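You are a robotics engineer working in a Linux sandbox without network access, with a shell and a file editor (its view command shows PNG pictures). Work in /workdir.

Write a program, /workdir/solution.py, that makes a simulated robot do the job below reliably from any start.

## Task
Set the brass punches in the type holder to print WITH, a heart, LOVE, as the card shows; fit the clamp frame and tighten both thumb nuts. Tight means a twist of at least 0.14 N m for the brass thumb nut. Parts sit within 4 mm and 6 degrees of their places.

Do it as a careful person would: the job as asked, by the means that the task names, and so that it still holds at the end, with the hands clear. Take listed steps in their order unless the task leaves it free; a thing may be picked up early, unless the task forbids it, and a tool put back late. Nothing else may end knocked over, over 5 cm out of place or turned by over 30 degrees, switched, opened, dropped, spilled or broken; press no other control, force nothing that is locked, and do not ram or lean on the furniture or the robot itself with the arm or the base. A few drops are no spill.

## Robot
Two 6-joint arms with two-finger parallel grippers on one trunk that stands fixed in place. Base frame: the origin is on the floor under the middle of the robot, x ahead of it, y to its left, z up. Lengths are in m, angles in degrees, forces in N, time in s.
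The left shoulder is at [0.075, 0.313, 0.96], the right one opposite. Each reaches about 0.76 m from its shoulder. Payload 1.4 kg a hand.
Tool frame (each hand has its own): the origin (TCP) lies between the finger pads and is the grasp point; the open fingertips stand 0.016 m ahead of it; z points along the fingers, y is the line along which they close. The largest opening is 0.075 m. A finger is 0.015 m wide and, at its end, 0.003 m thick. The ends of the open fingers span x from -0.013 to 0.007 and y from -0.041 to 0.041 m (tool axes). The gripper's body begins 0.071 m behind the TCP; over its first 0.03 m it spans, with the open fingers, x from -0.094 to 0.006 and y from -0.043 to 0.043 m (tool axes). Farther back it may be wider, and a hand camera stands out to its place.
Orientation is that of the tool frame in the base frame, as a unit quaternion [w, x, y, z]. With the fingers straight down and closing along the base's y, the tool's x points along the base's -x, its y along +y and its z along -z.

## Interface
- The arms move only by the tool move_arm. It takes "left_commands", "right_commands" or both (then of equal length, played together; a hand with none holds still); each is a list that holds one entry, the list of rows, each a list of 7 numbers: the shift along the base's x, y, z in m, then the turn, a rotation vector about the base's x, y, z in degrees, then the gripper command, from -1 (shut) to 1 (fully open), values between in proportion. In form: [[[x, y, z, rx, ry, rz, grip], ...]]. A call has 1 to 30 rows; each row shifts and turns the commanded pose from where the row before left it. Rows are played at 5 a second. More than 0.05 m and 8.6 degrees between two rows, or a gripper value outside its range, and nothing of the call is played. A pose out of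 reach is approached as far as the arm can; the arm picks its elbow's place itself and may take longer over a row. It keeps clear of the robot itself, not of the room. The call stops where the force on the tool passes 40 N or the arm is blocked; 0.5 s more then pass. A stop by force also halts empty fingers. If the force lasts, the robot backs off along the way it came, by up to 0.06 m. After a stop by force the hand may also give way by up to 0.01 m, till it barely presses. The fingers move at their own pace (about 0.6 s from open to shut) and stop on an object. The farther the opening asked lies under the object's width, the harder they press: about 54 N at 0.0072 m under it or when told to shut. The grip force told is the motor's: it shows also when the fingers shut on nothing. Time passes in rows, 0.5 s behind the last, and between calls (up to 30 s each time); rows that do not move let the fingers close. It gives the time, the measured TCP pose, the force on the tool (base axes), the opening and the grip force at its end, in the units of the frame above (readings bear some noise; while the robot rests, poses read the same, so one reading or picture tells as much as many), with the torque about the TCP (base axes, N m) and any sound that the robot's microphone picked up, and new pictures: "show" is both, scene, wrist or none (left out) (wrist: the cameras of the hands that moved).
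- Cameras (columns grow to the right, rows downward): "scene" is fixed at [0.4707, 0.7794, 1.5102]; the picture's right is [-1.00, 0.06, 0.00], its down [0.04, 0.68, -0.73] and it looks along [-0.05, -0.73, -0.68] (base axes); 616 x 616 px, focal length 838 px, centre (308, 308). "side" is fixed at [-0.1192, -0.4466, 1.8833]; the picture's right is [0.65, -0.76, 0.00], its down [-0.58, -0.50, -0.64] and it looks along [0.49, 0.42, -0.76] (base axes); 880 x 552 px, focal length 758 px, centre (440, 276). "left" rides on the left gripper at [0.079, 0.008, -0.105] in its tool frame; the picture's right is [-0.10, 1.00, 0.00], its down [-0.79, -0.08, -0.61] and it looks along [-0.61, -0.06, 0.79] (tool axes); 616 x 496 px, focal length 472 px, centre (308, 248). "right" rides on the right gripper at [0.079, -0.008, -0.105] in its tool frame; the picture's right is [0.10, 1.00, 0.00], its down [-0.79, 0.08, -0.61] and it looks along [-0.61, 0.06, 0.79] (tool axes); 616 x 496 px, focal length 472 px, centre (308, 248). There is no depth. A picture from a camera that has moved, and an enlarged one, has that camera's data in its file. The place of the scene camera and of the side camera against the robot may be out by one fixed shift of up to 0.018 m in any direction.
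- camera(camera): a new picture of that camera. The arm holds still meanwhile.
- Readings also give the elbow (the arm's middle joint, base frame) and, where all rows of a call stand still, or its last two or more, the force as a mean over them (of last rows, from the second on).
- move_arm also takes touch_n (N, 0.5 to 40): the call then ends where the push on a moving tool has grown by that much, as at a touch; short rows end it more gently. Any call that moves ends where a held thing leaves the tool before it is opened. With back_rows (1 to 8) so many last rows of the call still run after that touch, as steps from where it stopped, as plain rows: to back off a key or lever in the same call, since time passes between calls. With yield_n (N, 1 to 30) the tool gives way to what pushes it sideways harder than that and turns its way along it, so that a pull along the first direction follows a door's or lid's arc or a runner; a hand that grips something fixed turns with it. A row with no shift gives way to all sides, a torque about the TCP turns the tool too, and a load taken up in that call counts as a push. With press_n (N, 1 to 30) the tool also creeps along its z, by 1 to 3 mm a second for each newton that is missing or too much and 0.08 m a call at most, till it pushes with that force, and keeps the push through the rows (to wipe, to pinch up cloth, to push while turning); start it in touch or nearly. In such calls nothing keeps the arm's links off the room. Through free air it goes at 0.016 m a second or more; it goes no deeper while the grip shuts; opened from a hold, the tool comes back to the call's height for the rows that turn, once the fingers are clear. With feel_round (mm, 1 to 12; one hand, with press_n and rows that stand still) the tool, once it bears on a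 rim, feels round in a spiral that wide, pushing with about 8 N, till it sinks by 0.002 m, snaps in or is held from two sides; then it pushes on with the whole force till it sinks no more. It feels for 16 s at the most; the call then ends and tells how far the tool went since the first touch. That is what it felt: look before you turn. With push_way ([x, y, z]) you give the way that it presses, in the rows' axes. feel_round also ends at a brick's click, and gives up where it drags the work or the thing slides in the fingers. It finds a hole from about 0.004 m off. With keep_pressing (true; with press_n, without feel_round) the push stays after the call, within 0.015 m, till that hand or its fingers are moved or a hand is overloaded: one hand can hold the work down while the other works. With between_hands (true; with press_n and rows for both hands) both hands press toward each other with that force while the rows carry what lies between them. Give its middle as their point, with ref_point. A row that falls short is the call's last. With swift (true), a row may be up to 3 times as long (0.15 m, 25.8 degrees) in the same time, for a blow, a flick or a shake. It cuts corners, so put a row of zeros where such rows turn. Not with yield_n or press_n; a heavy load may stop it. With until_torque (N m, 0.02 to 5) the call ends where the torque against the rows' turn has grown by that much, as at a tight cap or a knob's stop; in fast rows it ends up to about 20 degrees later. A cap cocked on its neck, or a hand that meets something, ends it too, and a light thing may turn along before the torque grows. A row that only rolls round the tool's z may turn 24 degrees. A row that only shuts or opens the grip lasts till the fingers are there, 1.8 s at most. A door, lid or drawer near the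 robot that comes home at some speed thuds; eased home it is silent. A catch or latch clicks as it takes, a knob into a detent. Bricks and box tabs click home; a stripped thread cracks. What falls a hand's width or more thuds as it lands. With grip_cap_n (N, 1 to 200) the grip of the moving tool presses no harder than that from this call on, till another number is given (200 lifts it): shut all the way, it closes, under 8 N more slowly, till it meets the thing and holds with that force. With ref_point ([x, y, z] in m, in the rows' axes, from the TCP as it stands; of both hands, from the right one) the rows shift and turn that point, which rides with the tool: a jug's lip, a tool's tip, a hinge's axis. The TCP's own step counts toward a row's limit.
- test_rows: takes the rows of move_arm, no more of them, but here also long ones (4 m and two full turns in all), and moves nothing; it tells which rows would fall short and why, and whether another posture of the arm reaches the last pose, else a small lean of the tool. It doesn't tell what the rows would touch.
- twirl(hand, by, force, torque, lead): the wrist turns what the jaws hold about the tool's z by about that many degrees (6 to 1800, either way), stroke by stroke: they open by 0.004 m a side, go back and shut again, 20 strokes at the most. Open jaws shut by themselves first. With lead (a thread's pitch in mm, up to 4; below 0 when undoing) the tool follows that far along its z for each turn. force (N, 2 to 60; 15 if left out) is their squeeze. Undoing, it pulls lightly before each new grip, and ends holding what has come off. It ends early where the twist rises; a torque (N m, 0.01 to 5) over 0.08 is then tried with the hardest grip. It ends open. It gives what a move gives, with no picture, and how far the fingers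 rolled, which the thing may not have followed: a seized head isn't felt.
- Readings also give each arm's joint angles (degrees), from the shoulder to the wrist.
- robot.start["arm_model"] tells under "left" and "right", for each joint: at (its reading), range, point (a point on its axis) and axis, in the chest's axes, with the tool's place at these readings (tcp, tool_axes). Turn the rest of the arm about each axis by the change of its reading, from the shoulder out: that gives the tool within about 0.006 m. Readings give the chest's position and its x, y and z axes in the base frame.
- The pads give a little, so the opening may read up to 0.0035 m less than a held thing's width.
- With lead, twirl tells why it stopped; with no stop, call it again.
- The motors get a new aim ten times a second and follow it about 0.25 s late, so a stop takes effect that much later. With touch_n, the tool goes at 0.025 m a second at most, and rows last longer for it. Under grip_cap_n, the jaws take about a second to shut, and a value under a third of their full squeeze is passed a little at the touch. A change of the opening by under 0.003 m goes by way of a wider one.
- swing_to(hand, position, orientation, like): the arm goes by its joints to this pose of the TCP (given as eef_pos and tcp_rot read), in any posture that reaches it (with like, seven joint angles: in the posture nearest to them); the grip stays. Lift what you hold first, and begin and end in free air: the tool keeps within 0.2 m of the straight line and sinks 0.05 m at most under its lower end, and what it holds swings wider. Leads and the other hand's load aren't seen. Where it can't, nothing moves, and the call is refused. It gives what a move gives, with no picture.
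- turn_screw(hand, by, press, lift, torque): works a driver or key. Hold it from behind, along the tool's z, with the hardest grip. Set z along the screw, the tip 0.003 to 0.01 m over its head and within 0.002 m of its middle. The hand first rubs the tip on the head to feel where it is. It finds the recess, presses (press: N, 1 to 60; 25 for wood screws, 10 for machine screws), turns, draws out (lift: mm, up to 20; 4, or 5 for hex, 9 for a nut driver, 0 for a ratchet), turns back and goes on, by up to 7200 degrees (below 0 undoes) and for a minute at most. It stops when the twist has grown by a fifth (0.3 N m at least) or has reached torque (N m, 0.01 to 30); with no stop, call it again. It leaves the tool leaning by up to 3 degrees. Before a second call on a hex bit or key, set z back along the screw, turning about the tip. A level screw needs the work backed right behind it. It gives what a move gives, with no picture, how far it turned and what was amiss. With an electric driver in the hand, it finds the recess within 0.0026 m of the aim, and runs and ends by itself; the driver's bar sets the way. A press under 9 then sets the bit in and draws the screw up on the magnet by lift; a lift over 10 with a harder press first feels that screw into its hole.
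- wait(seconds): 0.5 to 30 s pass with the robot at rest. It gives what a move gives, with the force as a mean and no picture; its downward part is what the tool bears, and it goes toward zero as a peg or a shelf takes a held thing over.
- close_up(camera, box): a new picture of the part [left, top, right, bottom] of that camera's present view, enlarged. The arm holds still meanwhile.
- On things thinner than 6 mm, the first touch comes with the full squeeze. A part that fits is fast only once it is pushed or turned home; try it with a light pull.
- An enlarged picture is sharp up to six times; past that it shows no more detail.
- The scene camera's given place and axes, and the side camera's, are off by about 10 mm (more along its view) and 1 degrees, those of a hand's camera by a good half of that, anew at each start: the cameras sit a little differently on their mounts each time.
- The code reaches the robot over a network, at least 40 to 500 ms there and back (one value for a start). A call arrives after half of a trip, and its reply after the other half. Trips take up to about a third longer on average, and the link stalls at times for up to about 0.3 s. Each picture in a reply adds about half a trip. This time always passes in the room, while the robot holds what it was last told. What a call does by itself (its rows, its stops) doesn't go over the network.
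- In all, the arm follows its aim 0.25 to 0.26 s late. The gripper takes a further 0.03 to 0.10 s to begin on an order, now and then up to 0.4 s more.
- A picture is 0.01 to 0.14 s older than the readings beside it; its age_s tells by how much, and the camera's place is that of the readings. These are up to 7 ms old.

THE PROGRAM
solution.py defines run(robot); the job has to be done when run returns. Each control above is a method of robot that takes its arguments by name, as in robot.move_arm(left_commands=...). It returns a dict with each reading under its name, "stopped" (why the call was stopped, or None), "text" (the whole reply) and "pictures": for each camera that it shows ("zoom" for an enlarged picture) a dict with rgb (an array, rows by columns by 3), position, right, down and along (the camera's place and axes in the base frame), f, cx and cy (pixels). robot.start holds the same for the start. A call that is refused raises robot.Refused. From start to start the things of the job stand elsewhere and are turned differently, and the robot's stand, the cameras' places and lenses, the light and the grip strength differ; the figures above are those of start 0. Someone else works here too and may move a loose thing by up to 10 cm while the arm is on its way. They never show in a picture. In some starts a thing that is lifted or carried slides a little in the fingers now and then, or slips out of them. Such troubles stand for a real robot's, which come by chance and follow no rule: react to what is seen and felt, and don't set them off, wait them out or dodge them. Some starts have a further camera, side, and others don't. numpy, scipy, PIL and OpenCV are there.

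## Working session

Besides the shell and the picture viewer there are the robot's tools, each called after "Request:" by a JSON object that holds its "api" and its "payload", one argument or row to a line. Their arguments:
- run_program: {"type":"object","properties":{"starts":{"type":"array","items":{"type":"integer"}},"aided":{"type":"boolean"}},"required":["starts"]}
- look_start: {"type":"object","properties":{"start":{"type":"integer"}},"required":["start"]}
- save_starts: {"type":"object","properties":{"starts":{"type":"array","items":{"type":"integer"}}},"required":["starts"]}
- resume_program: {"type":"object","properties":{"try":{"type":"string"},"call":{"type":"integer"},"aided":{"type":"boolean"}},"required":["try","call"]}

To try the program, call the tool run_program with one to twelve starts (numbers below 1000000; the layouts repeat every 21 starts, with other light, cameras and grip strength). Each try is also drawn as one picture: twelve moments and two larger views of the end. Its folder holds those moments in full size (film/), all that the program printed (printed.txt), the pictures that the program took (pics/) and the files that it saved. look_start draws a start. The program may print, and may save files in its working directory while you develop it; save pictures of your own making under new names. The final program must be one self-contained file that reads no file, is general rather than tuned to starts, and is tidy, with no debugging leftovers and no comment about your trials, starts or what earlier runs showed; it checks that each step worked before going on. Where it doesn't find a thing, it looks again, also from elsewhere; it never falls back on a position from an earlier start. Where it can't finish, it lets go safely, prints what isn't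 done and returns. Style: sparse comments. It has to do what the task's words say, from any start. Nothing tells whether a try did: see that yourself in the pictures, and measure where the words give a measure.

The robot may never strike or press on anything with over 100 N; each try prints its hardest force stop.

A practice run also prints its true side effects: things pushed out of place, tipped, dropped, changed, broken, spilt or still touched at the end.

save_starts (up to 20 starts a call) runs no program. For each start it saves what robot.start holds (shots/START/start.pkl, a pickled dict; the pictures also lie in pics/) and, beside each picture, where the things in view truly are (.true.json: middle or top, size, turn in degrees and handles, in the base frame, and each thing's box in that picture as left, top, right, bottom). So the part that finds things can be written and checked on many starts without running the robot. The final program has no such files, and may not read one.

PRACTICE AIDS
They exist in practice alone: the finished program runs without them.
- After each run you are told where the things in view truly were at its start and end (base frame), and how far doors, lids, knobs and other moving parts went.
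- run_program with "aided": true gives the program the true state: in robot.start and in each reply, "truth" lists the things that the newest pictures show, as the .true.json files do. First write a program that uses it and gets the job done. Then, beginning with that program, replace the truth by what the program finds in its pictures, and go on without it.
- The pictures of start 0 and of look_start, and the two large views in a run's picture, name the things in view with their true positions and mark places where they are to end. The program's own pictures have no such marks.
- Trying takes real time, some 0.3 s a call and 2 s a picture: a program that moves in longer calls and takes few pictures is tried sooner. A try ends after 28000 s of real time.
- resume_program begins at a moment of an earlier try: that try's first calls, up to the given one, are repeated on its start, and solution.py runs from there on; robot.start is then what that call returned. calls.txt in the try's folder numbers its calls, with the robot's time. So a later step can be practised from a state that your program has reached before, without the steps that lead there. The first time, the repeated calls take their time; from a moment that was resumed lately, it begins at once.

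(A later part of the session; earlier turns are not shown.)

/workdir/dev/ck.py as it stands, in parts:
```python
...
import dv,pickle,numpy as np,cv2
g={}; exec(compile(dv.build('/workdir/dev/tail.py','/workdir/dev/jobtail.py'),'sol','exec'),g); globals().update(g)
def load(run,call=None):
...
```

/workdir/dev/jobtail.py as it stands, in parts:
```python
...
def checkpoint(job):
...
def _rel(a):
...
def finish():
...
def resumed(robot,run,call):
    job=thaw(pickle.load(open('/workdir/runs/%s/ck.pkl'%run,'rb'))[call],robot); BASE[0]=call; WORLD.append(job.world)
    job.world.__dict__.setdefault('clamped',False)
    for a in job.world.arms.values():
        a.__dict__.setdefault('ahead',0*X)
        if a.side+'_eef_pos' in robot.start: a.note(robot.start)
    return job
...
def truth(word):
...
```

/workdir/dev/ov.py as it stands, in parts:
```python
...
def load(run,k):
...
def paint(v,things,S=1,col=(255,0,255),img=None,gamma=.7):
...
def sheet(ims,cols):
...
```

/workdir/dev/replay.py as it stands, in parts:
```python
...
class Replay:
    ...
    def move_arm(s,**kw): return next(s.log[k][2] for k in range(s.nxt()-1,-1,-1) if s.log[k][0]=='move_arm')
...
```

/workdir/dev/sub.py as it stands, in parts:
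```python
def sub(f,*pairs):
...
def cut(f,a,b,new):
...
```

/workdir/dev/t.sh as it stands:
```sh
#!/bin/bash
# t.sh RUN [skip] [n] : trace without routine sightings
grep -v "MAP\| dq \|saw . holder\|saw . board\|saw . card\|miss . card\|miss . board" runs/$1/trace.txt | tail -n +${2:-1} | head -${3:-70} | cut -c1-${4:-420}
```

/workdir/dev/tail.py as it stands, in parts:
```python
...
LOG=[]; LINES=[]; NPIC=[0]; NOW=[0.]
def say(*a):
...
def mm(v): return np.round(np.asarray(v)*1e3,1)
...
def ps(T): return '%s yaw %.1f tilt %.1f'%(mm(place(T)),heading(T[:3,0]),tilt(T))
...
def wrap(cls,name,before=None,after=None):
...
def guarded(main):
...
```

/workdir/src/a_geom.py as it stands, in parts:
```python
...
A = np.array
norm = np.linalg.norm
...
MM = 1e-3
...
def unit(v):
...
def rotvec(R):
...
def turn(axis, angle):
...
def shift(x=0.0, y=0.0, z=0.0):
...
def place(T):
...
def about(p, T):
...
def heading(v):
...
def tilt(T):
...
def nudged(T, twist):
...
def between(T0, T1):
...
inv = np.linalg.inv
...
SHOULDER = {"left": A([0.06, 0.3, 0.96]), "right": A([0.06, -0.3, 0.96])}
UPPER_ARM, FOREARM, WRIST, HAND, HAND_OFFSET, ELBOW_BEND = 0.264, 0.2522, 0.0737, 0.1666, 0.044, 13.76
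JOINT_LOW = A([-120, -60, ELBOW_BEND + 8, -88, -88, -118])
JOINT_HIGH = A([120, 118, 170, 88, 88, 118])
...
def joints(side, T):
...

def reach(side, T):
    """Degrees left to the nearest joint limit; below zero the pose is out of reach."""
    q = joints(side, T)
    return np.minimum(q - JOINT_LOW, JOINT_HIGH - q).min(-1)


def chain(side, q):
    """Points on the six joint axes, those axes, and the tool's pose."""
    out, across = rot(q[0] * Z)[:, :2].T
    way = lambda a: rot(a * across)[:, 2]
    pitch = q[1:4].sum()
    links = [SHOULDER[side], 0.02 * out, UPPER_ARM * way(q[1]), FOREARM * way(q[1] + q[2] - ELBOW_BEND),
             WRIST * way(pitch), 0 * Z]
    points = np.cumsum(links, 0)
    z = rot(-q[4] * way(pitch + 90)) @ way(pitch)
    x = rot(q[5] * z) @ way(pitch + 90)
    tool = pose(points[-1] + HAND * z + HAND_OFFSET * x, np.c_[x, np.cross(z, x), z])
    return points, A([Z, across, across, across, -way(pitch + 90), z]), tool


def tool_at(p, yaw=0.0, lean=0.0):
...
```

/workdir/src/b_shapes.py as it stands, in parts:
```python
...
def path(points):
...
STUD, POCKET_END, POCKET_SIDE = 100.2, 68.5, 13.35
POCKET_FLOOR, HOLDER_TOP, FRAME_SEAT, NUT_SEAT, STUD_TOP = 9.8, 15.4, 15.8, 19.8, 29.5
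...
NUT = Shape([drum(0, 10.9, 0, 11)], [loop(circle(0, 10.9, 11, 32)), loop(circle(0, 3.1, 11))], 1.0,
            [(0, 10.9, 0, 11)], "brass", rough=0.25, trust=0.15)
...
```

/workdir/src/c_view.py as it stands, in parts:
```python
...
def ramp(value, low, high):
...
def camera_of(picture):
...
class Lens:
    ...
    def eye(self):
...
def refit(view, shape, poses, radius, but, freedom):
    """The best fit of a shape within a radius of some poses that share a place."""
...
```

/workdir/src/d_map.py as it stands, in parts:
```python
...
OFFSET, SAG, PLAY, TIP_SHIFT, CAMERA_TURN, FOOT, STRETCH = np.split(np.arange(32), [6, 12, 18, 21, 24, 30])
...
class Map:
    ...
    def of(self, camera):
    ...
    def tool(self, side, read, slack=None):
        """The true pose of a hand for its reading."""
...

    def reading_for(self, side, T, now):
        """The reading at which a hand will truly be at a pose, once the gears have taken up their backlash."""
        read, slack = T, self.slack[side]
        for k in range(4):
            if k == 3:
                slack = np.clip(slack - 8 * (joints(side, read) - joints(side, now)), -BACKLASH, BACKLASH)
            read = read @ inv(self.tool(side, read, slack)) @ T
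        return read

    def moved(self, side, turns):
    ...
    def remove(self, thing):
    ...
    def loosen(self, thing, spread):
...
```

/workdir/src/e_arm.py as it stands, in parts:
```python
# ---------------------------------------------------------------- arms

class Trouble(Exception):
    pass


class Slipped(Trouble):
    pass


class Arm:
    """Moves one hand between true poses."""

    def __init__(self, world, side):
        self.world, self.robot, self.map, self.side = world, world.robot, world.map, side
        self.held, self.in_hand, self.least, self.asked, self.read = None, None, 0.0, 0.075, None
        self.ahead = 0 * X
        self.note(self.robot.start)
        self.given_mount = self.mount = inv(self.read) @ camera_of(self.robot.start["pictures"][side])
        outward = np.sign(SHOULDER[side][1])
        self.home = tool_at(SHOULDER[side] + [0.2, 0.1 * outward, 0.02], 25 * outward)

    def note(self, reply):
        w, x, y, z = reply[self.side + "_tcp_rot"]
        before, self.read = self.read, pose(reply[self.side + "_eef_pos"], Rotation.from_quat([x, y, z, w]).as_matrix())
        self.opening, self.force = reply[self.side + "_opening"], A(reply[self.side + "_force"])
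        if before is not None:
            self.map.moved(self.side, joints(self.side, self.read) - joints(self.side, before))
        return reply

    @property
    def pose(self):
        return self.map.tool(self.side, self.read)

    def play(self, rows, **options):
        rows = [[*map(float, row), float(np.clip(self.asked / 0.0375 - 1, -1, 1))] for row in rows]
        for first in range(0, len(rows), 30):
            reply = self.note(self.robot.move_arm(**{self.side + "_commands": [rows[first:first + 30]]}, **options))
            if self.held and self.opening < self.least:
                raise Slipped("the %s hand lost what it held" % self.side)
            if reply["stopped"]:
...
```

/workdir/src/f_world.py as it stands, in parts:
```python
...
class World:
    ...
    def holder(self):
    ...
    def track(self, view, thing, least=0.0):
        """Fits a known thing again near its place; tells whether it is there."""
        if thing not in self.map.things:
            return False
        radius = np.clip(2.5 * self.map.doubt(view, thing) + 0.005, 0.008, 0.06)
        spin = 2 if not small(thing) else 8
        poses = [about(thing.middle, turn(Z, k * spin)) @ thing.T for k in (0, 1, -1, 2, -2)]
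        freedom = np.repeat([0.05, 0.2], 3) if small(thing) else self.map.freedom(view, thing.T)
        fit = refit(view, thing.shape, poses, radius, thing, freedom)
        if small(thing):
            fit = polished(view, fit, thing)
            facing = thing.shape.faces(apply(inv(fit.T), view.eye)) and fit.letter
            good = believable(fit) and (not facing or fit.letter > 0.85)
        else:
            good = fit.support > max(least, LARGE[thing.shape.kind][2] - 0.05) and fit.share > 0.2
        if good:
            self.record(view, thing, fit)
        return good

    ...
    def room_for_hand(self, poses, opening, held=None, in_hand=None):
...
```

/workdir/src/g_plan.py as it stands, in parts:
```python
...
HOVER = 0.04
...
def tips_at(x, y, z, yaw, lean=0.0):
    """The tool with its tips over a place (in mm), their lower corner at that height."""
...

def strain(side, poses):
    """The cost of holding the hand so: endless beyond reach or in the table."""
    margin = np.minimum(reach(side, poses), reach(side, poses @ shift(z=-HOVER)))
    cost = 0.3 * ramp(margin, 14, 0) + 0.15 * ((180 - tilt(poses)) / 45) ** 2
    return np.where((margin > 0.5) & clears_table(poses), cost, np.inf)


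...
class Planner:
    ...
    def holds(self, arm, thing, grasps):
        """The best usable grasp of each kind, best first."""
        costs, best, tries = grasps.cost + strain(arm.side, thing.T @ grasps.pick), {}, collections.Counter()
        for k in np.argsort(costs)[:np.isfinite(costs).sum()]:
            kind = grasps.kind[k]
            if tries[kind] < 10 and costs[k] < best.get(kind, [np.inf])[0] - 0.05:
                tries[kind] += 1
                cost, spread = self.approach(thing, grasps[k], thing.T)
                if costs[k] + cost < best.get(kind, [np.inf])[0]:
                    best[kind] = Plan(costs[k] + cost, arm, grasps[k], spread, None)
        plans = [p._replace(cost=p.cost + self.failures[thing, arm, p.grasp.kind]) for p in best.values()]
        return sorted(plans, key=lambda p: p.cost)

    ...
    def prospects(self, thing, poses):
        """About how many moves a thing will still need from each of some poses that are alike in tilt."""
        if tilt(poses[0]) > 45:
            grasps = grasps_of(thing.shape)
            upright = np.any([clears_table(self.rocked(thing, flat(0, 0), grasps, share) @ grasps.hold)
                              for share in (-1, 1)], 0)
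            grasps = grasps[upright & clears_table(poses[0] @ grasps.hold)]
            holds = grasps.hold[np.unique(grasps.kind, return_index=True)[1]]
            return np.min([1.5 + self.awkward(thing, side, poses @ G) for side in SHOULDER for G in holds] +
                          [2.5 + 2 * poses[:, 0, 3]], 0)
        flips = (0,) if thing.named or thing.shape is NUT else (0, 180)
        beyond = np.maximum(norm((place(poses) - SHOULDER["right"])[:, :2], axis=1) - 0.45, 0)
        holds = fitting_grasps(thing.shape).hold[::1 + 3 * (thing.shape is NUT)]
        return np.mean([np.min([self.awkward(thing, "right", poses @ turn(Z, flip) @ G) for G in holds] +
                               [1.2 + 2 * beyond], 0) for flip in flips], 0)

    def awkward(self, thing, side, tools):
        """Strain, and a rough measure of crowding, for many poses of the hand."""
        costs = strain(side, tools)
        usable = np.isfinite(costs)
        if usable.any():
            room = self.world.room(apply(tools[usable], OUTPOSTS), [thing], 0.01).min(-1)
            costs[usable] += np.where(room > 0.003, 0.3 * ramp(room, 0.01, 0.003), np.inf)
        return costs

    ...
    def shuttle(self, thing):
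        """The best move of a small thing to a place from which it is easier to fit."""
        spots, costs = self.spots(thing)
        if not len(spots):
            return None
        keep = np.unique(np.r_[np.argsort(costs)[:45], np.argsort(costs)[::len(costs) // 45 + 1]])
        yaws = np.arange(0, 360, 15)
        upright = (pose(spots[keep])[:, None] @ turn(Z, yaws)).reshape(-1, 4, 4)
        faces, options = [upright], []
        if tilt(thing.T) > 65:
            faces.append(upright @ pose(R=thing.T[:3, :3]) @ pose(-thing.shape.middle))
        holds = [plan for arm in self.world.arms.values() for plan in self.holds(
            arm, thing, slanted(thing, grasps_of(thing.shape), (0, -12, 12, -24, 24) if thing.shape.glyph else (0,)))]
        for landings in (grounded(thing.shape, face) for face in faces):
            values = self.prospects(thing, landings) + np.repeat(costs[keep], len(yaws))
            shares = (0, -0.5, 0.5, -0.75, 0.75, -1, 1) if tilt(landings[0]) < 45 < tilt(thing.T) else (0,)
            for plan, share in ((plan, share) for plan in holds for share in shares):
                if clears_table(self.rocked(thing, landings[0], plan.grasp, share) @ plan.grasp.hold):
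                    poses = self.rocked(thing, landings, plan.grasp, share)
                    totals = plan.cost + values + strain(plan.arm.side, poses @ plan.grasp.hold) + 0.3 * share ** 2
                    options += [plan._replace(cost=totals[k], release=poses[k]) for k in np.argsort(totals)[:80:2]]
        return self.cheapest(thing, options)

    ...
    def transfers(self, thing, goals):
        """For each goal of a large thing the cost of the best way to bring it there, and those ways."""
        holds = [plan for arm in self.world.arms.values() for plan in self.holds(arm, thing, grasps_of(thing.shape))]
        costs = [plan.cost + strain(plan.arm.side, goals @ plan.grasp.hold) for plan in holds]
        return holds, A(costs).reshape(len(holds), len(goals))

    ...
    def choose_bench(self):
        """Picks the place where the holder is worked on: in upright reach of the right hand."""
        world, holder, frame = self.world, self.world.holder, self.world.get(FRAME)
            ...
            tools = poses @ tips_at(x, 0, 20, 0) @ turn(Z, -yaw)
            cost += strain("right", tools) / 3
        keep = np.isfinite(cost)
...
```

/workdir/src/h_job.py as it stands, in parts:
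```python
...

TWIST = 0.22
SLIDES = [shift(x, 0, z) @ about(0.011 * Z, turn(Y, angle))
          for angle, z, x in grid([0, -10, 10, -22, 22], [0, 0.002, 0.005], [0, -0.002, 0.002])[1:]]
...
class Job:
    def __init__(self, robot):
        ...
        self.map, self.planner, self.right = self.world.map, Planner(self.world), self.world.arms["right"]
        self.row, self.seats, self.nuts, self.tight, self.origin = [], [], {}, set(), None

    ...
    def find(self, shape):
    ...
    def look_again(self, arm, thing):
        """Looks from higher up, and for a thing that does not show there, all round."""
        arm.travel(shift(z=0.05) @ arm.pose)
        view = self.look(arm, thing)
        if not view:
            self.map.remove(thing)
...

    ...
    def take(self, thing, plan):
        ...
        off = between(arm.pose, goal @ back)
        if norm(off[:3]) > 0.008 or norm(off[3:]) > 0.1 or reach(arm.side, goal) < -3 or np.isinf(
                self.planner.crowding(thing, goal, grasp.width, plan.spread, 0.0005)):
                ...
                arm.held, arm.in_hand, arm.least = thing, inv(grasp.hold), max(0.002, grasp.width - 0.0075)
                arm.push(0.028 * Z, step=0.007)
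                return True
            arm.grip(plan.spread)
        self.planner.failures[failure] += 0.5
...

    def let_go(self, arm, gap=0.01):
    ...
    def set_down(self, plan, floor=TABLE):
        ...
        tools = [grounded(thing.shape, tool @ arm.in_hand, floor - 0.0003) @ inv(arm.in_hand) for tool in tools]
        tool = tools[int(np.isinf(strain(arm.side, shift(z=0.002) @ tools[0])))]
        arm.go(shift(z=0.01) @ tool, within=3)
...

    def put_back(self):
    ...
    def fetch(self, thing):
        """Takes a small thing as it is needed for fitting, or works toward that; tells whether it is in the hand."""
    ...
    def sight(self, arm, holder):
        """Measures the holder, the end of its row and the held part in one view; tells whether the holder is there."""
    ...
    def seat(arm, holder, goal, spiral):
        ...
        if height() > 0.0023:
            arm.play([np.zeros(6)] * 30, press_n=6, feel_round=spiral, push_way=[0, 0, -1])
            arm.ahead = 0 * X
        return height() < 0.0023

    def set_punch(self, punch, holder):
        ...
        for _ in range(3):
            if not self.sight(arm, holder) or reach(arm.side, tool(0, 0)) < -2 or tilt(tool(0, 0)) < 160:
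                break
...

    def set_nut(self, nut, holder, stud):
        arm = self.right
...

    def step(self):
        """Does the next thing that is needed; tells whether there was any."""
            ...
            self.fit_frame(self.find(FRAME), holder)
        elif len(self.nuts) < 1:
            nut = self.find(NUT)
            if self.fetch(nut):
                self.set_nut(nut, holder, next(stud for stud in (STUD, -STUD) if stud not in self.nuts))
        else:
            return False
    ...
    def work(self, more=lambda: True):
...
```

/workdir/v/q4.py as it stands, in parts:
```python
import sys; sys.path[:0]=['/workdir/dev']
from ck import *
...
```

```bash
cd /workdir && ./bk.sh pre_nut >/dev/null; cat dev/sub.py; cat > /tmp/e1.py <<'E'
import sys; sys.path[:0]=['/workdir/dev']
from sub import *
sub('src/a_geom.py',
('JOINT_LOW = A([-120, -60, ELBOW_BEND + 8, -88, -88, -118])','JOINT_LOW = A([-120, -60, ELBOW_BEND + 11, -88, -88, -118])'))
cut('src/a_geom.py','def reach(side, T):','def chain(','')
sub('src/d_map.py',
('''    def reading_for(self''','''    def reach(self, side, T):
        """Degrees left to the nearest joint limit; below zero the pose is out of reach."""
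        e = self.of(side)
        q = joints(side, about(SHOULDER[side], nudged(np.eye(4), -e[FOOT])) @ T) - np.degrees(e[OFFSET])
        return np.minimum(q - JOINT_LOW, JOINT_HIGH - q).min(-1)

    def reading_for(self'''))
open('src/e_arm.py','w').write('''# ---------------------------------------------------------------- arms

class Trouble(Exception):
    pass


class Slipped(Trouble):
    pass


DEGREES = np.repeat([1, 180 / np.pi], 3)
STILL = np.zeros(6)


class Arm:
    """Moves one hand between true poses."""

    def __init__(self, world, side):
        self.world, self.robot, self.map, self.side = world, world.robot, world.map, side
        self.held, self.in_hand, self.least, self.asked, self.read, self.ahead = None, None, 0.0, 0.075, None, STILL
        self.note(self.robot.start)
        self.given_mount = self.mount = inv(self.read) @ camera_of(self.robot.start["pictures"][side])
        outward = np.sign(SHOULDER[side][1])
        self.home = tool_at(SHOULDER[side] + [0.2, 0.1 * outward, 0.02], 25 * outward)

    def note(self, reply):
        turned = Rotation.from_quat(np.roll(reply[self.side + "_tcp_rot"], -1)).as_matrix()
        before, self.read = self.read, pose(reply[self.side + "_eef_pos"], turned)
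        self.opening, self.force = reply[self.side + "_opening"], A(reply[self.side + "_force"])
        if before is not None:
            self.map.moved(self.side, joints(self.side, self.read) - joints(self.side, before))
        return reply

    @property
    def pose(self):
        return self.map.tool(self.side, self.read)

    def reach(self, T):
        return self.map.reach(self.side, T)

    def within_reach(self, poses, margin):
        """The poses, drawn toward the shoulder as far as is needed."""
        poses = np.array(poses)
        for _ in range(25):
            beyond = self.reach(poses) < margin
            poses[:, :2, 3] += 0.006 * beyond[:, None] * unit(SHOULDER[self.side] - place(poses))[:, :2]
        return poses

    def play(self, rows, **options):
        """Plays rows, and keeps count of how far the commanded pose is ahead of the measured one."""
        aim, grip = nudged(self.read, self.ahead), float(np.clip(self.asked / 0.0375 - 1, -1, 1))
        for first in range(0, len(rows), 30):
            part = rows[first:first + 30]
            commands = {self.side + "_commands": [[[*map(float, row), grip] for row in part]]}
            reply = self.note(self.robot.move_arm(**commands, **options))
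            aim = functools.reduce(nudged, A(part) / DEGREES, aim)
            if reply["stopped"] or "press_n" in options or "out of reach" in reply["text"]:
                aim = self.read
            self.ahead = between(self.read, aim)
            if self.held and self.opening < self.least:
                raise Slipped("the %s hand lost what it held" % self.side)
            if reply["stopped"]:
                break
        return reply

    def follow(self, poses, step=0.045, spin=8.3, **options):
        rows, last = [], nudged(self.read, self.ahead)
        for T in poses:
            read = self.map.reading_for(self.side, T, self.read)
            d, last = between(last, read) * DEGREES, read
            count = int(max(norm(d[:3]) / step, norm(d[3:]) / spin)) + 1
            rows += [d / count] * count
        return self.play(rows + [STILL], **options, **({"swift": True} if spin > 8.5 else {}))

    def go(self, T, step=0.012, within=8, tries=6):
        """A straight move, corrected till the hand is within some mm in its axes; tells whether nothing held it up."""
        for _ in range(tries):
            stopped = self.follow([T], step)["stopped"]
            off = between(self.pose, T)
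            free = not stopped and norm(off[:3]) < 0.008
            swing = abs(off[5]) * (self.held.shape.radius if self.held else 0)
            if not free or (np.maximum(abs(off[:3] @ T[:3, :3]), swing * Y) < A(within) * MM).all():
                break
            self.ahead = STILL
        return free

    def push(self, d, step=0.003):
        """Shifts the commanded pose, whatever the hand touches."""
        count = int(norm(d) / step) + 1
        return self.play([np.r_[d, 0, 0, 0] / count] * count + [STILL])

    def grip(self, opening):
        self.asked = opening
        return self.play([STILL])

    def route(self, goal):
        """Poses from here to the goal, no higher than is needed to clear what stands on the table."""
        start = self.pose
        q0, q1 = joints(self.side, start), joints(self.side, goal)
        way, turns = norm(place(goal) - place(start)), abs(q1 - q0) / A([6.5] * 5 + [6.5 if self.held else 18])
        best = None
        for rise in (0, 0.02, 0.045, 0.08, 0.13, 0.19):
            t = np.linspace(0, 1, 3 + int(max(*turns, (way + 2.5 * rise) / 0.035)))[:, None]
            edge = min(0.45, rise / (way + 2.5 * rise + 1e-3) + 1e-3)
            s, lift = ramp(t, 0.7 * edge, 1 - 0.7 * edge), rise * ramp(np.minimum(t, 1 - t), 0, edge)
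            poses = A([chain(self.side, q)[2] for q in q0 + s * (q1 - q0)])
            poses[:, :3, 3] = place(start) + s * (place(goal) - place(start)) + lift * Z
            poses[1:-1] = self.within_reach(poses[1:-1], min(2, self.reach(goal), self.reach(start)))
            room = self.world.room_for_hand(poses, max(self.opening, self.asked), self.held, self.in_hand)
            lack = (np.minimum(0.02, min(room[0], room[-1]) + 0.1 * np.minimum(t, 1 - t)[:, 0] - 0.002) - room).max()
            if best is None or lack < best[0]:
                best = lack, [*poses[1:-1], goal]
            if lack <= 0:
                break
        return best[1]

    def sweep(self, goal):
        stopped = self.follow(self.route(goal), spin=8.3 if self.held else 24)["stopped"]
        self.ahead = STILL
        return not stopped

    def travel(self, goal):
        """Goes through free air, with the other hand out of the way."""
        for _ in range(3):
            for other in self.world.arms.values():
                if other is not self and norm(place(other.pose) - place(other.home)) > 0.06:
                    other.sweep(other.home)
            if self.sweep(goal):
                return
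            self.go(shift(z=0.02) @ self.pose)
        raise Trouble("the %s arm is blocked" % self.side)


''')
sub('src/f_world.py',
('and fit.share > 0.2\n','and fit.share > 0.1\n'))
sub('src/g_plan.py',
('def strain(side, poses):','def strain(arm, poses):'),
('np.minimum(reach(side, poses), reach(side, poses @ shift(z=-HOVER)))','np.minimum(arm.reach(poses), arm.reach(poses @ shift(z=-HOVER)))'),
('strain(arm.side, thing.T','strain(arm, thing.T'),
('self.awkward(thing, side, poses @ G) for side in SHOULDER for G in holds] +','self.awkward(thing, arm, poses @ G) for arm in arms.values() for G in holds] +'),
('''alike in tilt."""
''','''alike in tilt."""
        arms = self.world.arms
'''),
('self.awkward(thing, "right", poses','self.awkward(thing, arms["right"], poses'),
('def awkward(self, thing, side, tools):','def awkward(self, thing, arm, tools):'),
('costs = strain(side, tools)','costs = strain(arm, tools)'),
('strain(plan.arm.side, poses @','strain(plan.arm, poses @'),
('strain(plan.arm.side, goals @','strain(plan.arm, goals @'),
('strain("right", tools) / 3','strain(world.arms["right"], tools) / 3'),
)
sub('src/h_job.py',
('reach(arm.side, goal) < -3','arm.reach(goal) < -3'),
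('reach(arm.side, tool(0, 0)) < -2','arm.reach(tool(0, 0)) < -2'),
('strain(arm.side, shift(z=0.002)','strain(arm, shift(z=0.002)'),
('arm.travel(shift(z=0.05) @ arm.pose)\n        view','arm.travel(arm.within_reach([shift(z=0.05) @ arm.pose], 1)[0])\n        view'),
('''                arm.push(0.028 * Z, step=0.007)
''','''                arm.push(0.028 * Z, step=0.007)
                arm.ahead = STILL
'''),
('''            arm.play([np.zeros(6)] * 30, press_n=6, feel_round=spiral, push_way=[0, 0, -1])
            arm.ahead = 0 * X
''','''            arm.play([STILL] * 30, press_n=6, feel_round=spiral, push_way=[0, 0, -1])
'''),
('''self.row, self.seats, self.nuts, self.tight, self.origin = [], [], {}, set(), None''',
 '''self.row, self.seats, self.nuts, self.origin = [], [], {}, None
        self.twists, self.misses = collections.Counter(), collections.Counter()'''),
('TWIST = 0.22\n','SNUG, TIGHT = 0.12, 0.22\nNUT_GRIP, THREAD_START, PITCH = tips_at(0, 0, 3, 0), 27.5, 1.0\n'),
('''        elif len(self.nuts) < 1:
            nut = self.find(NUT)
            if self.fetch(nut):
                self.set_nut(nut, holder, next(stud for stud in (STUD, -STUD) if stud not in self.nuts))
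''','''        elif len(self.nuts) < 2:
            self.bring_nut(self.find(NUT), holder)
        elif min(self.twists[stud] for stud in self.nuts) < 3:
            self.turn_nut(holder, min(self.nuts, key=lambda stud: self.twists[stud]))
'''))
cut('src/h_job.py','    def set_nut(','    def step(self)','''    # ------------------------------------------------------------ the nuts

    def stroke(self, holder, stud, height):
        """A nut's poses along the longest turn that the hand can give it on a stud."""
        at = lambda angles: holder.T @ shift(stud * MM, 0, height * MM) @ turn(Z, -angles)
        angles = np.arange(0, 720, 3)
        tools = at(angles) @ NUT_GRIP
        free = np.minimum(self.right.reach(tools), self.right.reach(tools @ shift(z=-HOVER))) > 5
        free &= self.world.room_for_hand(shift(z=0.004) @ tools, 0.034) > 0.002
        best = max(np.split(angles, np.flatnonzero(~free)), key=len)[1:]
        if len(best) < 15:
            raise Trouble("there is no room to turn a nut")
        best = np.linspace(best[0], best[-1], len(best) // 4 + 2)
        return pose(np.outer(best[0] - best, Z) * PITCH * MM / 360) @ at(best)

    def mount(self, nut, stud):
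        self.map.remove(nut)
        self.nuts[stud], self.twists[stud], self.misses[stud] = nut, 0, 0
        self.world.fitted[nut] = shift(stud * MM, 0, THREAD_START * MM)

    def bring_nut(self, nut, holder):
        free = [stud for stud in (STUD, -STUD) if stud not in self.nuts]
        for stud in free:
            if norm(place(inv(holder.T) @ nut.T)[:2] - [stud * MM, 0]) < 0.004 and tilt(nut.T) < 10:
                return self.mount(nut, stud)
        if self.fetch(nut):
            self.start_nut(nut, holder, free[0])

    def start_nut(self, nut, holder, stud):
        """Sets the held nut on a stud and turns it, till a light pull shows that the thread has it."""
        arm = self.right

        def tools(up):
            poses = self.stroke(holder, stud, THREAD_START + up)
            return poses[len(poses) // 2 - 1:] @ turn(Z, heading((NUT_GRIP @ arm.in_hand)[:3, 0])) @ inv(arm.in_hand)

        for _ in range(4):
            arm.travel(tools(24)[0])
            if not self.sight(arm, holder) or tilt(tools(0)[0]) < 165:
                break
            arm.go(tools(9)[0], within=1.5)
            self.sight(arm, holder)
            arm.go(tools(4)[0], within=(0.5, 0.5, 1.2))
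            way = tools(-1.5)
            arm.follow(way[:1], 0.003)
            arm.follow(way[1:], until_torque=TIGHT)
            low = arm.pose
            arm.follow([shift(z=0.0045) @ low], 0.003)
            if (place(arm.pose) - place(low))[2] < 0.0028:
                arm.follow([low])
                self.let_go(arm, 0.012)
                return self.mount(nut, stud)
            arm.go(shift(z=0.02) @ low)
        self.put_back()

    def sight_nut(self, holder, stud):
        """Measures a nut on its stud, and by it the holder if too little of that shows; tells whether it is there."""
        world, nut = self.world, self.nuts[stud]
        self.map.loosen(holder, [0.002, 0.002, 0, 0, 0, 0.01])
        view = world.view("right")
        seen = world.track(view, holder)
        fit = refit(world.aim(view), NUT, [nut.T], 0.008, nut, A([0.003, 0.003, 0.002, 0.02, 0.02, 0.02]))
        world.last_fit, world.last_seen = fit, seen
        if fit.support < 0.55:
            return False
        off = place(fit.T) - place(nut.T)
        if not seen:
            holder.T = shift(*off[:2]) @ holder.T
        world.fitted[nut][2, 3] = np.clip(world.fitted[nut][2, 3] + off[2], NUT_SEAT * MM, STUD_TOP * MM)
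        return True

    def turn_nut(self, holder, stud):
        """Gives a nut one stroke: briskly while it runs down, and once it bears, slowly till it is tight."""
        arm, snug = self.right, self.twists[stud] > 0
        tools = lambda: np.array_split(self.stroke(holder, stud, NUT_SEAT) @ NUT_GRIP, 1 + 2 * snug)[int(snug)]
        arm.asked = 0.034
        arm.travel(tools()[0] @ shift(z=-HOVER))
        if not self.sight_nut(holder, stud):
            self.misses[stud] += 1
            self.look_again(arm, holder)
            if self.misses[stud] > 2:
                del self.world.fitted[self.nuts.pop(stud)]
            return
        way, stopped = tools(), None
        if arm.go(way[0] @ shift(z=-0.02), within=2) and arm.go(way[0], within=(0.8, 1.2, 1.2), tries=3):
            arm.grip(0)
            if abs(arm.opening - 0.021) < 0.003:
                reply = arm.follow(way[1:], spin=2 if snug else 13, until_torque=TIGHT if snug else SNUG)
                self.misses[stud], stopped = 0, reply["stopped"]
            arm.grip(0.034)
        arm.go(arm.pose @ shift(z=-HOVER))
        self.twists[stud] = self.twists[stud] + 1 if stopped and "torque" in stopped else 0

''')
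sub('dev/jobtail.py',
("a.__dict__.setdefault('ahead',0*X)","a.ahead=a.ahead if len(getattr(a,'ahead',[]))==6 else STILL"),
("job.world.__dict__.setdefault('clamped',False)","job.world.__dict__.setdefault('clamped',False); job.__dict__.setdefault('twists',collections.Counter()); job.__dict__.setdefault('misses',collections.Counter())"))
open('dev/jobtail.py','a').write('''def _nutsay(r,s,h,stud):
    w=s.world; f=w.last_fit
    say('  NUT',stud,r,'holder',w.last_seen,ps(h.T),'fit',mm(place(inv(h.T)@f.T)),'sup',f.support,'tw',s.twists[stud],[t[1:3] for t in truth('nut') if t[1][2]>.775])
wrap(Job,'sight_nut',after=_nutsay)
def _fol(r,a,poses,*x,**k):
    if 'until_torque' in k or (a.held and a.held.shape is NUT and len(poses)==1 and x==(0.003,)): say('    follow',k,r['stopped'],'err',mm(place(a.pose)-place(poses[-1])),'left %.0f'%norm(rotvec(a.pose@inv(poses[-1]))),'F',a.force.round(),r[a.side+'_moment'],'op',a.opening*1e3,_rel(a))
wrap(Arm,'follow',after=_fol)
''')
E
python /tmp/e1.py && grep -n "reach(" src/*.py | grep -v "arm.reach\|self.reach\|def \|right.reach\|within_reach\|map.reach"; grep -n "stop" runs/026_start1/trace.txt | cut -c1-300 | head
cat > dev/y4.py <<'E'
def main(robot):
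    job=resumed(robot,'018_start1',593)
    try:
        job.work(lambda: len(LOG)<520); checkpoint(job)
    finally: finish()
run=guarded(main)
E
./mk.sh dev/tail.py dev/jobtail.py dev/y4.py
```

```text
def sub(f,*pairs):
    f='/workdir/'+f; s=open(f).read()
    for a,b in pairs:
        assert a in s,(f,a); s=s.replace(a,b)
    open(f,'w').write(s)
def cut(f,a,b,new):
    f='/workdir/'+f; s=open(f).read(); i=s.index(a); j=s.index(b,i) if b else len(s); open(f,'w').write(s[:i]+new+s[j:])
19: 24 p4     958    ## move_arm stopped in row 30 (right hand): it sank and bears again, or is held from two sides; the commanded pose is now the measured one ['the right tool went since the first touch: [-0.0025, 0.0035, -0.0134]']
77:201 p28   1410    ## move_arm stopped in row 4 (right hand): the torque grew by the amount asked; the commanded pose is now the measured one []
2016 solution.py
```

Request:
{"api": "resume_program", "payload": {
  "try": "018_start1",
  "call": 593,
  "aided": true
}}

```text
start 1: the program ran to its end; ended at 1314 s after 255 calls; force stops 0; side effects: none; picture: runs/027_start1/film.png
truly, at the start (base frame, m): type holder middle [0.476, -0.111, 0.775], turned 76.0 degrees; letter w punch middle [0.338, 0.228, 0.772], turned -92.0 degrees; letter i punch middle [0.298, 0.162, 0.772], turned -170.0 degrees; letter t punch middle [0.502, 0.239, 0.772], turned 32.0 degrees; letter h punch middle [0.417, 0.142, 0.782], turned 116.0 degrees; heart punch middle [0.455, 0.272, 0.772], turned 20.0 degrees; letter l punch middle [0.332, 0.171, 0.783], turned 28.0 degrees; letter o punch middle [0.376, 0.036, 0.783], turned 38.0 degrees; letter v punch middle [0.297, 0.022, 0.772], turned 113.0 degrees; letter e punch middle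 [0.434, 0.219, 0.772], turned 173.0 degrees; clamp frame middle [0.349, -0.13, 0.774], turned -92.0 degrees; brass thumb nut middle [0.574, -0.041, 0.765], turned -87.0 degrees; brass thumb nut middle [0.324, -0.345, 0.765], turned -121.0 degrees; letter n punch middle [0.418, 0.081, 0.78], turned -90.0 degrees; type board middle [0.418, 0.1, 0.765], turned -90.0 degrees; letter a punch middle [0.48, 0.157, 0.78], turned -90.0 degrees
truly, at the end (base frame, m): type holder middle [0.402, -0.263, 0.775], turned 78.0 degrees; letter w punch middle [0.39, -0.319, 0.782], turned -102.0 degrees; letter i punch middle [0.393, -0.304, 0.782], turned -102.0 degrees; letter t punch middle [0.396, -0.293, 0.782], turned -102.0 degrees; letter h punch middle [0.399, -0.278, 0.782], turned 78.0 degrees; heart punch middle [0.402, -0.262, 0.782], turned -102.0 degrees; letter l punch middle [0.405, -0.249, 0.782], turned -102.0 degrees; letter o punch middle [0.409, -0.235, 0.782], turned 78.0 degrees; letter v punch middle [0.412, -0.219, 0.782], turned -102.0 degrees; letter e punch middle [0.415, -0.205, 0.782], turned -102.0 degrees; clamp frame middle [0.402, -0.263, 0.778], turned -102.0 degrees; brass thumb nut middle [0.423, -0.16, 0.792], turned 28.0 degrees; brass thumb nut middle [0.381, -0.361, 0.791], turned -79.0 degrees; frame rest middle [0.349, -0.13, 0.766], turned -92.0 degrees; letter n punch middle [0.418, 0.081, 0.78], turned -90.0 degrees; type board middle [0.418, 0.1, 0.765], turned -90.0 degrees
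Traceback (most recent call last):
  File "solution.py", line 1943, in run
    try: main(Spy(robot))
         ~~~~^^^^^^^^^^^^
  File "solution.py", line 2014, in main
    job.work(lambda: len(LOG)<520); checkpoint(job)
    ~~~~~~~~^^^^^^^^^^^^^^^^^^^^^^
  File "solution.py", line 1892, in work
    if not more() or not self.step():
                         ~~~~~~~~~^^
  File "solution.py", line 1926, in g
    r=f(*a,**k)
  File "solution.py", line 1869, in step
    self.bring_nut(self.find(NUT), holder)
                   ~~~~~~~~~^^^^^
  File "solution.py", line 1510, in find
    raise Trouble("a part is nowhere to be seen")
<run_path>.Trouble: a part is nowhere to be seen

calls 255 pics 82 t 1314.1 cpu 72
```

```bash
cd /workdir; dev/t.sh 027_start1 1 130 260 | grep -v "^.*CK" | head -120
```

```text
  2 p1     922   saw r frame [ 355.5 -130.1  772. ] yaw -92.7 tilt 0.0 d [ 0.  0. -0.] sup 0.67 tint 0.32 let 0.00 sh 0.27
  2 p1     922   row 9 [np.float64(58.6), np.float64(43.6), np.float64(31.4), np.float64(15.2), np.float64(-0.4), np.float64(-15.3), np.float64(-30.4), np.float64(-46.7), np.float64(-60.7)]
  2 p1     922 TAKE frame [ 355.5 -130.1  772. ] yaw -92.7 tilt 0.0 right lean 0 slant 0 w44.0 sp56 k192 c0.26 -> [ 408.5 -261.8  779.8] yaw -102.0 tilt 0.0
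  4 p2     926   saw r frame [ 355.3 -129.3  772. ] yaw -92.7 tilt 0.0 d [-0.2  0.8 -0. ] sup 0.94 tint 0.62 let 0.00 sh 0.82
  6 p2     928     go True n 2 err [-0.2  0.2 -1. ] 0.3 F [-2. -1.  1.] 
  9 p2     932     go True n 3 err [-0.2 -0.  -0.1] 0.2 F [ 2.  2. -1.] 
 11 p2     935     push [[0.0, 0.0, 28.0]] F [ 0.  0. -4.] 
 11 p2     935   took op 43.60
 13 p3     937   hold True d [-2.1  0.   0.9] [ 0.   0.2 -0. ] sup 0.81 let 0.00 sh 0.74
 14 p3     938     go True n 1 err [ 0.5  1.3 -1.3] 0.3 F [ 2. -0. -1.] in holder [-1.3  0.1 40.5] [-0.1 -0.2  0.2]
 15 p4     938   hold True d [-0.3  0.1  0.6] [ 0.  -0.2  0. ] sup 0.80 let 0.00 sh 0.74
 19 p4     943     go True n 4 err [-0.1 -0.5 -0.7] 0.2 F [-3. -1. -2.] in holder [ 0.6 -0.1 35.5] [-0.1 -0.1  0. ]
 20 p4     944     push [[-0.0, -0.0, -11.7]] F [ 0. -1. -1.] in holder [ 0.8 -0.8 25. ] [-0.3 -0.2  0. ]
 21 p4     946     push [[-0.0, -0.0, -8.2]] F [-2.  0.  5.] in holder [ 0.6 -1.  17.5] [-0.4 -0.2  0. ]
 23 p4     949     go True n 1 err [-0.8 -0.2 -0.3] 0.0 F [-0.  1. -2.] 
 24 p5     949   frame True [-0.2 -0.  14.6] yaw 0.3 tilt 0.7 0.82
 24 p5     949 TAKE nut [580.7 -40.7 760. ] yaw 3.6 tilt 0.0 right lean 36 slant 0 w21.8 sp34 k11 c0.24 -> [ 327. -270.  760.] yaw -75.0 tilt 0.0
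 28 p6     955     go True n 2 err [ 0.6  0.4 -0.3] 0.4 F [-5. -3.  2.] 
 29 p6     957     go True n 1 err [0.1 0.6 0.8] 0.4 F [-8. -3.  1.] 
 31 p6     959     push [[0.0, 0.0, 28.0]] F [-3. -1. -3.] 
 31 p6     959   took op 20.00
 33 p7     963   hold True d [-2.5 -0.   4.7] [-0.  -0.2  0. ] sup 0.68 let 0.00 sh 0.67
 34 p7     964     go True n 1 err [-0.1 -1.3  0.8] 0.3 F [ 2. -1.  0.] 
 35 p7     966     go True n 1 err [-0.4 -1.5  1.1] 0.2 F [0. 0. 2.] 
 37 p7     968     go True n 1 err [ 0.7 -0.4  1.1] 0.5 F [-0. -1. -2.] 
 38 p8     968   saw r nut [ 324.5 -267.7  759.9] yaw -75.2 tilt 0.0 d [-2.   3.9 -0.1] sup 0.86 tint 0.84 let 0.00 sh 1.00
 38 p8     968 TAKE nut [ 329.8 -346.3  760. ] yaw -12.4 tilt 0.1 right lean 0 slant 0 w21.8 sp34 k2 c0.00 
 41 p9     972     go True n 1 err [-0.3  0.3  0.8] 0.4 F [-0.  1.  2.] 
 42 p9     974     go True n 1 err [ 0.8 -0.1 -0.3] 0.7 F [1. 1. 2.] 
 44 p9     976     push [[0.0, 0.0, 28.0]] F [ 0. -0. -3.] in holder [ 97.  -59.8  25.3] [-0.3  0.3 90. ]
 44 p9     976   took op 19.80
 46 p10    978   hold True d [0.  0.  0.3] [0.  0.5 0. ] sup 0.76 let 0.00 sh 0.59
 49 p10    982     go True n 3 err [ 0.4 -1.2 -0.3] 0.2 F [-2.  1. -1.] in holder [101.3   0.7  35.9] [ -0.   -0.2 101.6]
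 50 p11    982   hold True d [-0.1  0.   0.1] [0.  0.1 0. ] sup 0.77 let 0.00 sh 0.59
 54 p11    987     go True n 4 err [ 0.2 -0.2  0.2] 0.1 F [-3.  1. -1.] in holder [100.3   0.3  31.4] [  0.   -0.1 101.7]
 55 p11    988     follow {} None err [ 0.5 -0.3  1.1] left 0 F [-4.  2.  1.] [-0.02, 0.01, 0.05] op 19.80 in holder [100.4   0.5  26.8] [ -0.4   0.4 101.7]
 56 p11    994     follow {'until_torque': 0.22} None err [-2.1 -0.5  0.1] left 1 F [ 3. -2.  0.] [-0.11, -0.03, 0.04] op 19.80 in holder [101.1  -2.1  25.5] [ -0.3   0.  -26.5]
 57 p11    995     follow {} None err [-1.  -0.2 -3.6] left 0 F [  5.  -2. -11.] [0.18, -0.22, -0.01] op 19.80 in holder [101.5  -3.   26.4] [ -0.5  -0.1 -26.5]
 60 p11    998     go True n 1 err [ 0.  -0.8 -0.8] 0.0 F [-1. -1. -2.] 
 60 p11    998 TAKE nut [ 324.5 -267.5  759.9] yaw -75.2 tilt 0.0 right lean 0 slant 0 w21.8 sp34 k2 c0.00 
 62 p12   1000   saw r nut [ 324.6 -266.1  760. ] yaw -75.1 tilt 0.0 d [0.1 1.4 0. ] sup 0.89 tint 0.90 let 0.00 sh 1.00
 64 p12   1003     go True n 2 err [-0.4 -0.1 -1.1] 0.3 F [-1.  1.  2.] 
 65 p12   1004     go True n 1 err [-0.6  0.1 -0.5] 0.3 F [ 0. -0.  1.] 
 67 p12   1007     push [[0.0, 0.0, 28.0]] F [ 0.  0. -2.] 
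 67 p12   1007   took op 20.90
 69 p13   1013   hold True d [-3.6  0.1  1.6] [ 0.  -0.3 -0. ] sup 0.81 let 0.00 sh 0.62
 71 p13   1016     go True n 2 err [ 0.5  0.2 -0.5] 0.2 F [-0. -1.  1.] in holder [-100.5    0.5   35.7] [  0.1   0.1 131.9]
 72 p14   1016   hold True d [-0.3  0.   0.3] [ 0.  -0.5 -0. ] sup 0.89 let 0.00 sh 0.63
 75 p14   1019     go True n 3 err [ 0.3 -0.1 -0.8] 0.1 F [ 1. -2. -2.] in holder [-100.2    0.3   30.5] [ -0.   -0.  131.8]
 76 p14   1021     follow {} None err [-0.8 -0.1  1.2] left 0 F [3. 0. 0.] [0.03, 0.06, 0.05] op 20.90 in holder [-100.    -0.7   26.9] [  0.1  -0.1 131.8]
 77 p14   1026     follow {'until_torque': 0.22} None err [-0.1  0.7  1.2] left 1 F [4. 0. 1.] [-0.06, 0.02, 0.04] op 20.90 in holder [-101.    -0.4   26.6] [-0.3  0.3  3.4]
 78 p14   1028     follow {} None err [ 1.8 -0.4 -1.5] left 0 F [ 0.  0. -1.] [-0.01, -0.03, 0.01] op 20.90 in holder [-101.     1.4   29.6] [-0.4  0.3  3.2]
 79 p14   1029     go True n 1 err [ 0.6 -0.5 -1.2] 0.3 F [ 0.  2. -3.] in holder [-100.6    0.2   45.3] [-0.5  0.2  3.2]
 82 p15   1036   hold True d [-0.3 -0.   0.3] [ 0.  -0.2 -0. ] sup 0.88 let 0.00 sh 0.63
 83 p15   1038     go True n 1 err [-0.   0.1  1. ] 0.4 F [ 0. -1.  2.] in holder [-100.3    0.1   37.3] [  0.5  -0.3 131.8]
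 84 p16   1038   hold True d [-0.4  0.   0.4] [ 0.  -0.4 -0. ] sup 0.90 let 0.00 sh 0.63
 89 p16   1044     go True n 5 err [-0.3 -0.1 -0.3] 0.1 F [ 5.  1. -2.] in holder [-100.1   -0.2   30.9] [  0.2  -0.1 131.7]
 90 p16   1045     follow {} None err [0.6 0.4 1.9] left 0 F [-2.  1.  2.] [-0.03, 0.04, -0.04] op 20.90 in holder [-100.8    0.6   27.6] [  0.4  -0.1 131.8]
 91 p16   1050     follow {'until_torque': 0.22} None err [ 1.1 -0.5  0.6] left 1 F [ 3. -0. -0.] [0.06, -0.05, 0.04] op 20.90 in holder [-99.8   1.1  26. ] [-0.3 -0.5  3.5]
 92 p16   1051     follow {} None err [ 2.1 -0.   0.4] left 0 F [-2. -1. -1.] [0.03, -0.03, 0.06] op 20.90 in holder [-100.1    3.2   30.9] [-0.2 -0.7  3.5]
 93 p16   1052     go True n 1 err [ 2.4 -0.1  0.4] 0.2 F [ 1. -0. -3.] in holder [-100.2    3.5   46.4] [-0.3 -0.7  3.5]
 96 p17   1060   hold True d [-0.4 -0.   0.4] [ 0.  -0.5 -0. ] sup 0.96 let 0.00 sh 0.63
 97 p17   1062     go True n 1 err [ 1.2 -0.5  0.6] 0.2 F [ 0. -1.  2.] in holder [-100.     1.3   36.8] [  0.2  -0.2 131.7]
 98 p18   1062   hold True d [-0.1  0.   0.2] [ 0.  0. -0.] sup 0.91 let 0.00 sh 0.63
102 p18   1066     go True n 4 err [-0.1 -0.5 -0.5] 0.1 F [ 1.  0. -0.] in holder [-99.7   0.   30.7] [  0.1   0.  131.8]
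103 p18   1068     follow {} None err [-0.3 -0.5 -0. ] left 0 F [-3. -2.  2.] [0.06, -0.03, 0.06] op 20.90 in holder [-99.7  -0.2  25.7] [  0.1  -0.  131.7]
104 p18   1073     follow {'until_torque': 0.22} None err [-0.9  2.2 -0. ] left 1 F [5. 0. 3.] [-0.01, -0.02, 0.04] op 20.90 in holder [-102.6   -1.4   25.2] [-0.3  1.1  3.3]
105 p18   1074     follow {} None err [-1.3  0.3 -2.3] left 0 F [ 0. -1. -3.] [-0.01, -0.05, 0.02] op 20.90 in holder [-102.7   -2.8   27.4] [-0.4  1.2  3.2]
108 p18   1078     go True n 1 err [-0.6  0.  -3.4] 0.3 F [ 1.  0. -2.] 
110 p19   1082   NUT 100.20 True holder True [ 408.  -263.6  760. ] yaw -102.2 tilt 0.0 fit [100.6   0.1  26.5] sup 0.81 tw 0 [([0.381, -0.361, 0.792], 123.0)]
111 p19   1084     go True n 1 err [ 0.4 -0.4  0.8] 0.3 F [0. 1. 1.] 
112 p19   1085     go True n 1 err [ 0.3 -0.5 -0.3] 0.3 F [-1. -1.  2.] 
114 p19   1092    ## move_arm stopped in row 19 (right hand): the torque grew by the amount asked; the commanded pose is now the measured one []
114 p19   1092     follow {'spin': 13, 'until_torque': 0.12} stopped in row 19 (right hand): the torque grew by the amount asked; the commanded pose is now the measured one err [-0.4 -1.  -0.4] left 33 F [-5.  2. -1.] [-0.07, -0.19, -0.16] op 20.90 
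116 p19   1095     go True n 1 err [-0.5 -0.1 -0.9] 0.4 F [ 1. -1. -1.] 
118 p20   1100   NUT -100.20 False holder True [ 408.2 -264.2  760. ] yaw -102.2 tilt 0.0 fit [-97.7  -0.4  27.4] sup 0.21 tw 0 [([0.381, -0.361, 0.791], -79.0)]
122 p22   1104   NUT -100.20 False holder True [ 408. -264.  760.] yaw -102.0 tilt 0.0 fit [-99.9  -0.1  27.6] sup 0.20 tw 0 [([0.381, -0.361, 0.791], -79.0)]
126 p24   1107   NUT -100.20 False holder True [ 407.9 -264.   760. ] yaw -102.1 tilt 0.0 fit [-100.1   -0.3   27.6] sup 0.18 tw 0 [([0.381, -0.361, 0.791], -79.0)]
133 p27   1114   NEW s nut [455.1 -90.2 760. ] yaw -2.5 tilt 0.0 d [0.7 0.3 1.2] sup 0.73 tint 0.91 let 0.00 sh 1.00
133 p27   1114 TAKE nut [455.1 -90.2 760. ] yaw -2.5 tilt 0.0 right lean 0 slant 0 w21.8 sp34 k2 c0.00 
135 p28   1118   saw r nut [454.3 -91.7 760. ] yaw -2.8 tilt 0.0 d [-0.8 -1.5 -0. ] sup 0.85 tint 0.87 let 0.00 sh 1.00
137 p28   1121     go True n 2 err [ 1.3  1.  -0.2] 0.3 F [-7. -2.  1.] 
140 p28   1124     go True n 3 err [-0.4  0.4 -0.6] 0.3 F [-5. -3.  2.] 
142 p28   1127     push [[0.0, 0.0, 28.0]] F [ 1.  1. -3.] 
142 p28   1127   took op 20.70
144 p29   1129   hold True d [-3.1  0.1  4.9] [ 0.  -1.6  0. ] sup 0.80 let 0.00 sh 0.64
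145 p29   1131     go True n 1 err [-0.  -0.1  0.2] 0.4 F [-2. -1.  1.] in holder [-100.2    0.1   36.4] [  0.4  -0.2 131.8]
146 p30   1131   hold True d [-0.2  0.   0.2] [ 0.  -0.3  0. ] sup 0.78 let 0.00 sh 0.64
149 p30   1135     go True n 3 err [ 0.2 -0.3 -0.9] 0.3 F [-5. -2.  0.] in holder [-99.9   0.2  30.3] [ -0.3  -0.  131.8]
150 p30   1136     follow {} None err [ 0.1 -0.3 -0.1] left 0 F [-1. -1.  1.] [0.03, 0.04, -0.03] op 20.70 in holder [-99.8   0.1  25.6] [ -0.4   0.  131.8]
151 p30   1141     follow {'until_torque': 0.22} None err [-1.3 -0.5 -1.7] left 1 F [ 4. -0. -1.] [0.05, -0.03, 0.01] op 20.70 in holder [-99.6  -1.4  23.7] [-0.5  0.4  3.4]
152 p30   1143     follow {} None err [-0.4 -0.8 -3.7] left 0 F [-0.  1. -2.] [-0.05, -0.05, -0.07] op 20.70 in holder [-98.9  -1.8  24.5] [-0.9  0.6  3.2]
155 p30   1146     go True n 1 err [-0.5  0.  -3.4] 0.3 F [-0.  0. -2.] 
157 p31   1151   NUT -100.20 False holder True [ 408.2 -265.   760. ] yaw -102.1 tilt 0.0 fit [-102.7    3.7   27.3] sup 0.45 tw 0 [([0.423, -0.16, 0.792], 28.0), ([0.381, -0.361, 0.791], -79.0)]
161 p33   1155   NUT -100.20 False holder True [ 408.2 -264.1  760. ] yaw -102.0 tilt 0.0 fit [-101.9    4.1   27.3] sup 0.41 tw 0 [([0.423, -0.16, 0.792], 28.0), ([0.381, -0.361, 0.791], -79.0)]
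165 p35   1159   NUT -100.20 False holder True [ 407.9 -264.   760. ] yaw -102.1 tilt 0.0 fit [-103.4    3.1   27.6] sup 0.42 tw 0 [([0.423, -0.16, 0.792], 28.0), ([0.381, -0.361, 0.791], -79.0)]
255 p82   1314 Traceback (most recent call last):
  File "solution.py", line 1943, in run
    try: main(Spy(robot))
         ~~~~^^^^^^^^^^^^
  File "solution.py", line 2014, in main
    job.work(lambda: len(LOG)<520); checkpoint(job)
    ~~~~~~~~^^^^^^^^^^^^^^^^^^^^^^
  File "solution.py", line 1892, in work
    if not more() or not self.step():
                         ~~~~~~~~~^^
  File "solution.py", line 1926, in g
    r=f(*a,**k)
  File "solution.py", line 1869, in step
    self.bring_nut(self.find(NUT), holder)
                   ~~~~~~~~~^^^^^
  File "solution.py", line 1510, in find
    raise Trouble("a part is nowhere to be seen")
<run_path>.Trouble: a part is nowhere to be seen
```

```bash
cd /workdir && cat > dev/crop.py <<'E'
"crop.py RUN cols x0 y0 x1 y1 scale idx.. : overlay crops -> v/m.png"
import sys; sys.path[:0]=['/workdir/dev']
from ov import *
run,cols=sys.argv[1],int(sys.argv[2]); x0,y0,x1,y1=map(int,sys.argv[3:7]); S=int(sys.argv[7]); ims=[]
for k in sys.argv[8:]:
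    v=load(run,int(k.rstrip('n'))); im=paint(v,[] if k[-1]=='n' else v.things+[v.hand]*bool(v.hand),S)
    if k[-1]!='n': paint(v,v.extra,S,(0,255,0),im)
    im=im[y0*S:y1*S,x0*S:x1*S].copy(); cv2.putText(im,k,(5,22),0,.8,(255,255,0),2); ims.append(im)
sheet(ims,cols)
E
python dev/crop.py 027_start1 3 220 200 400 380 3 11n 14n 30n 11 14 30
```

```text
(no output)
```

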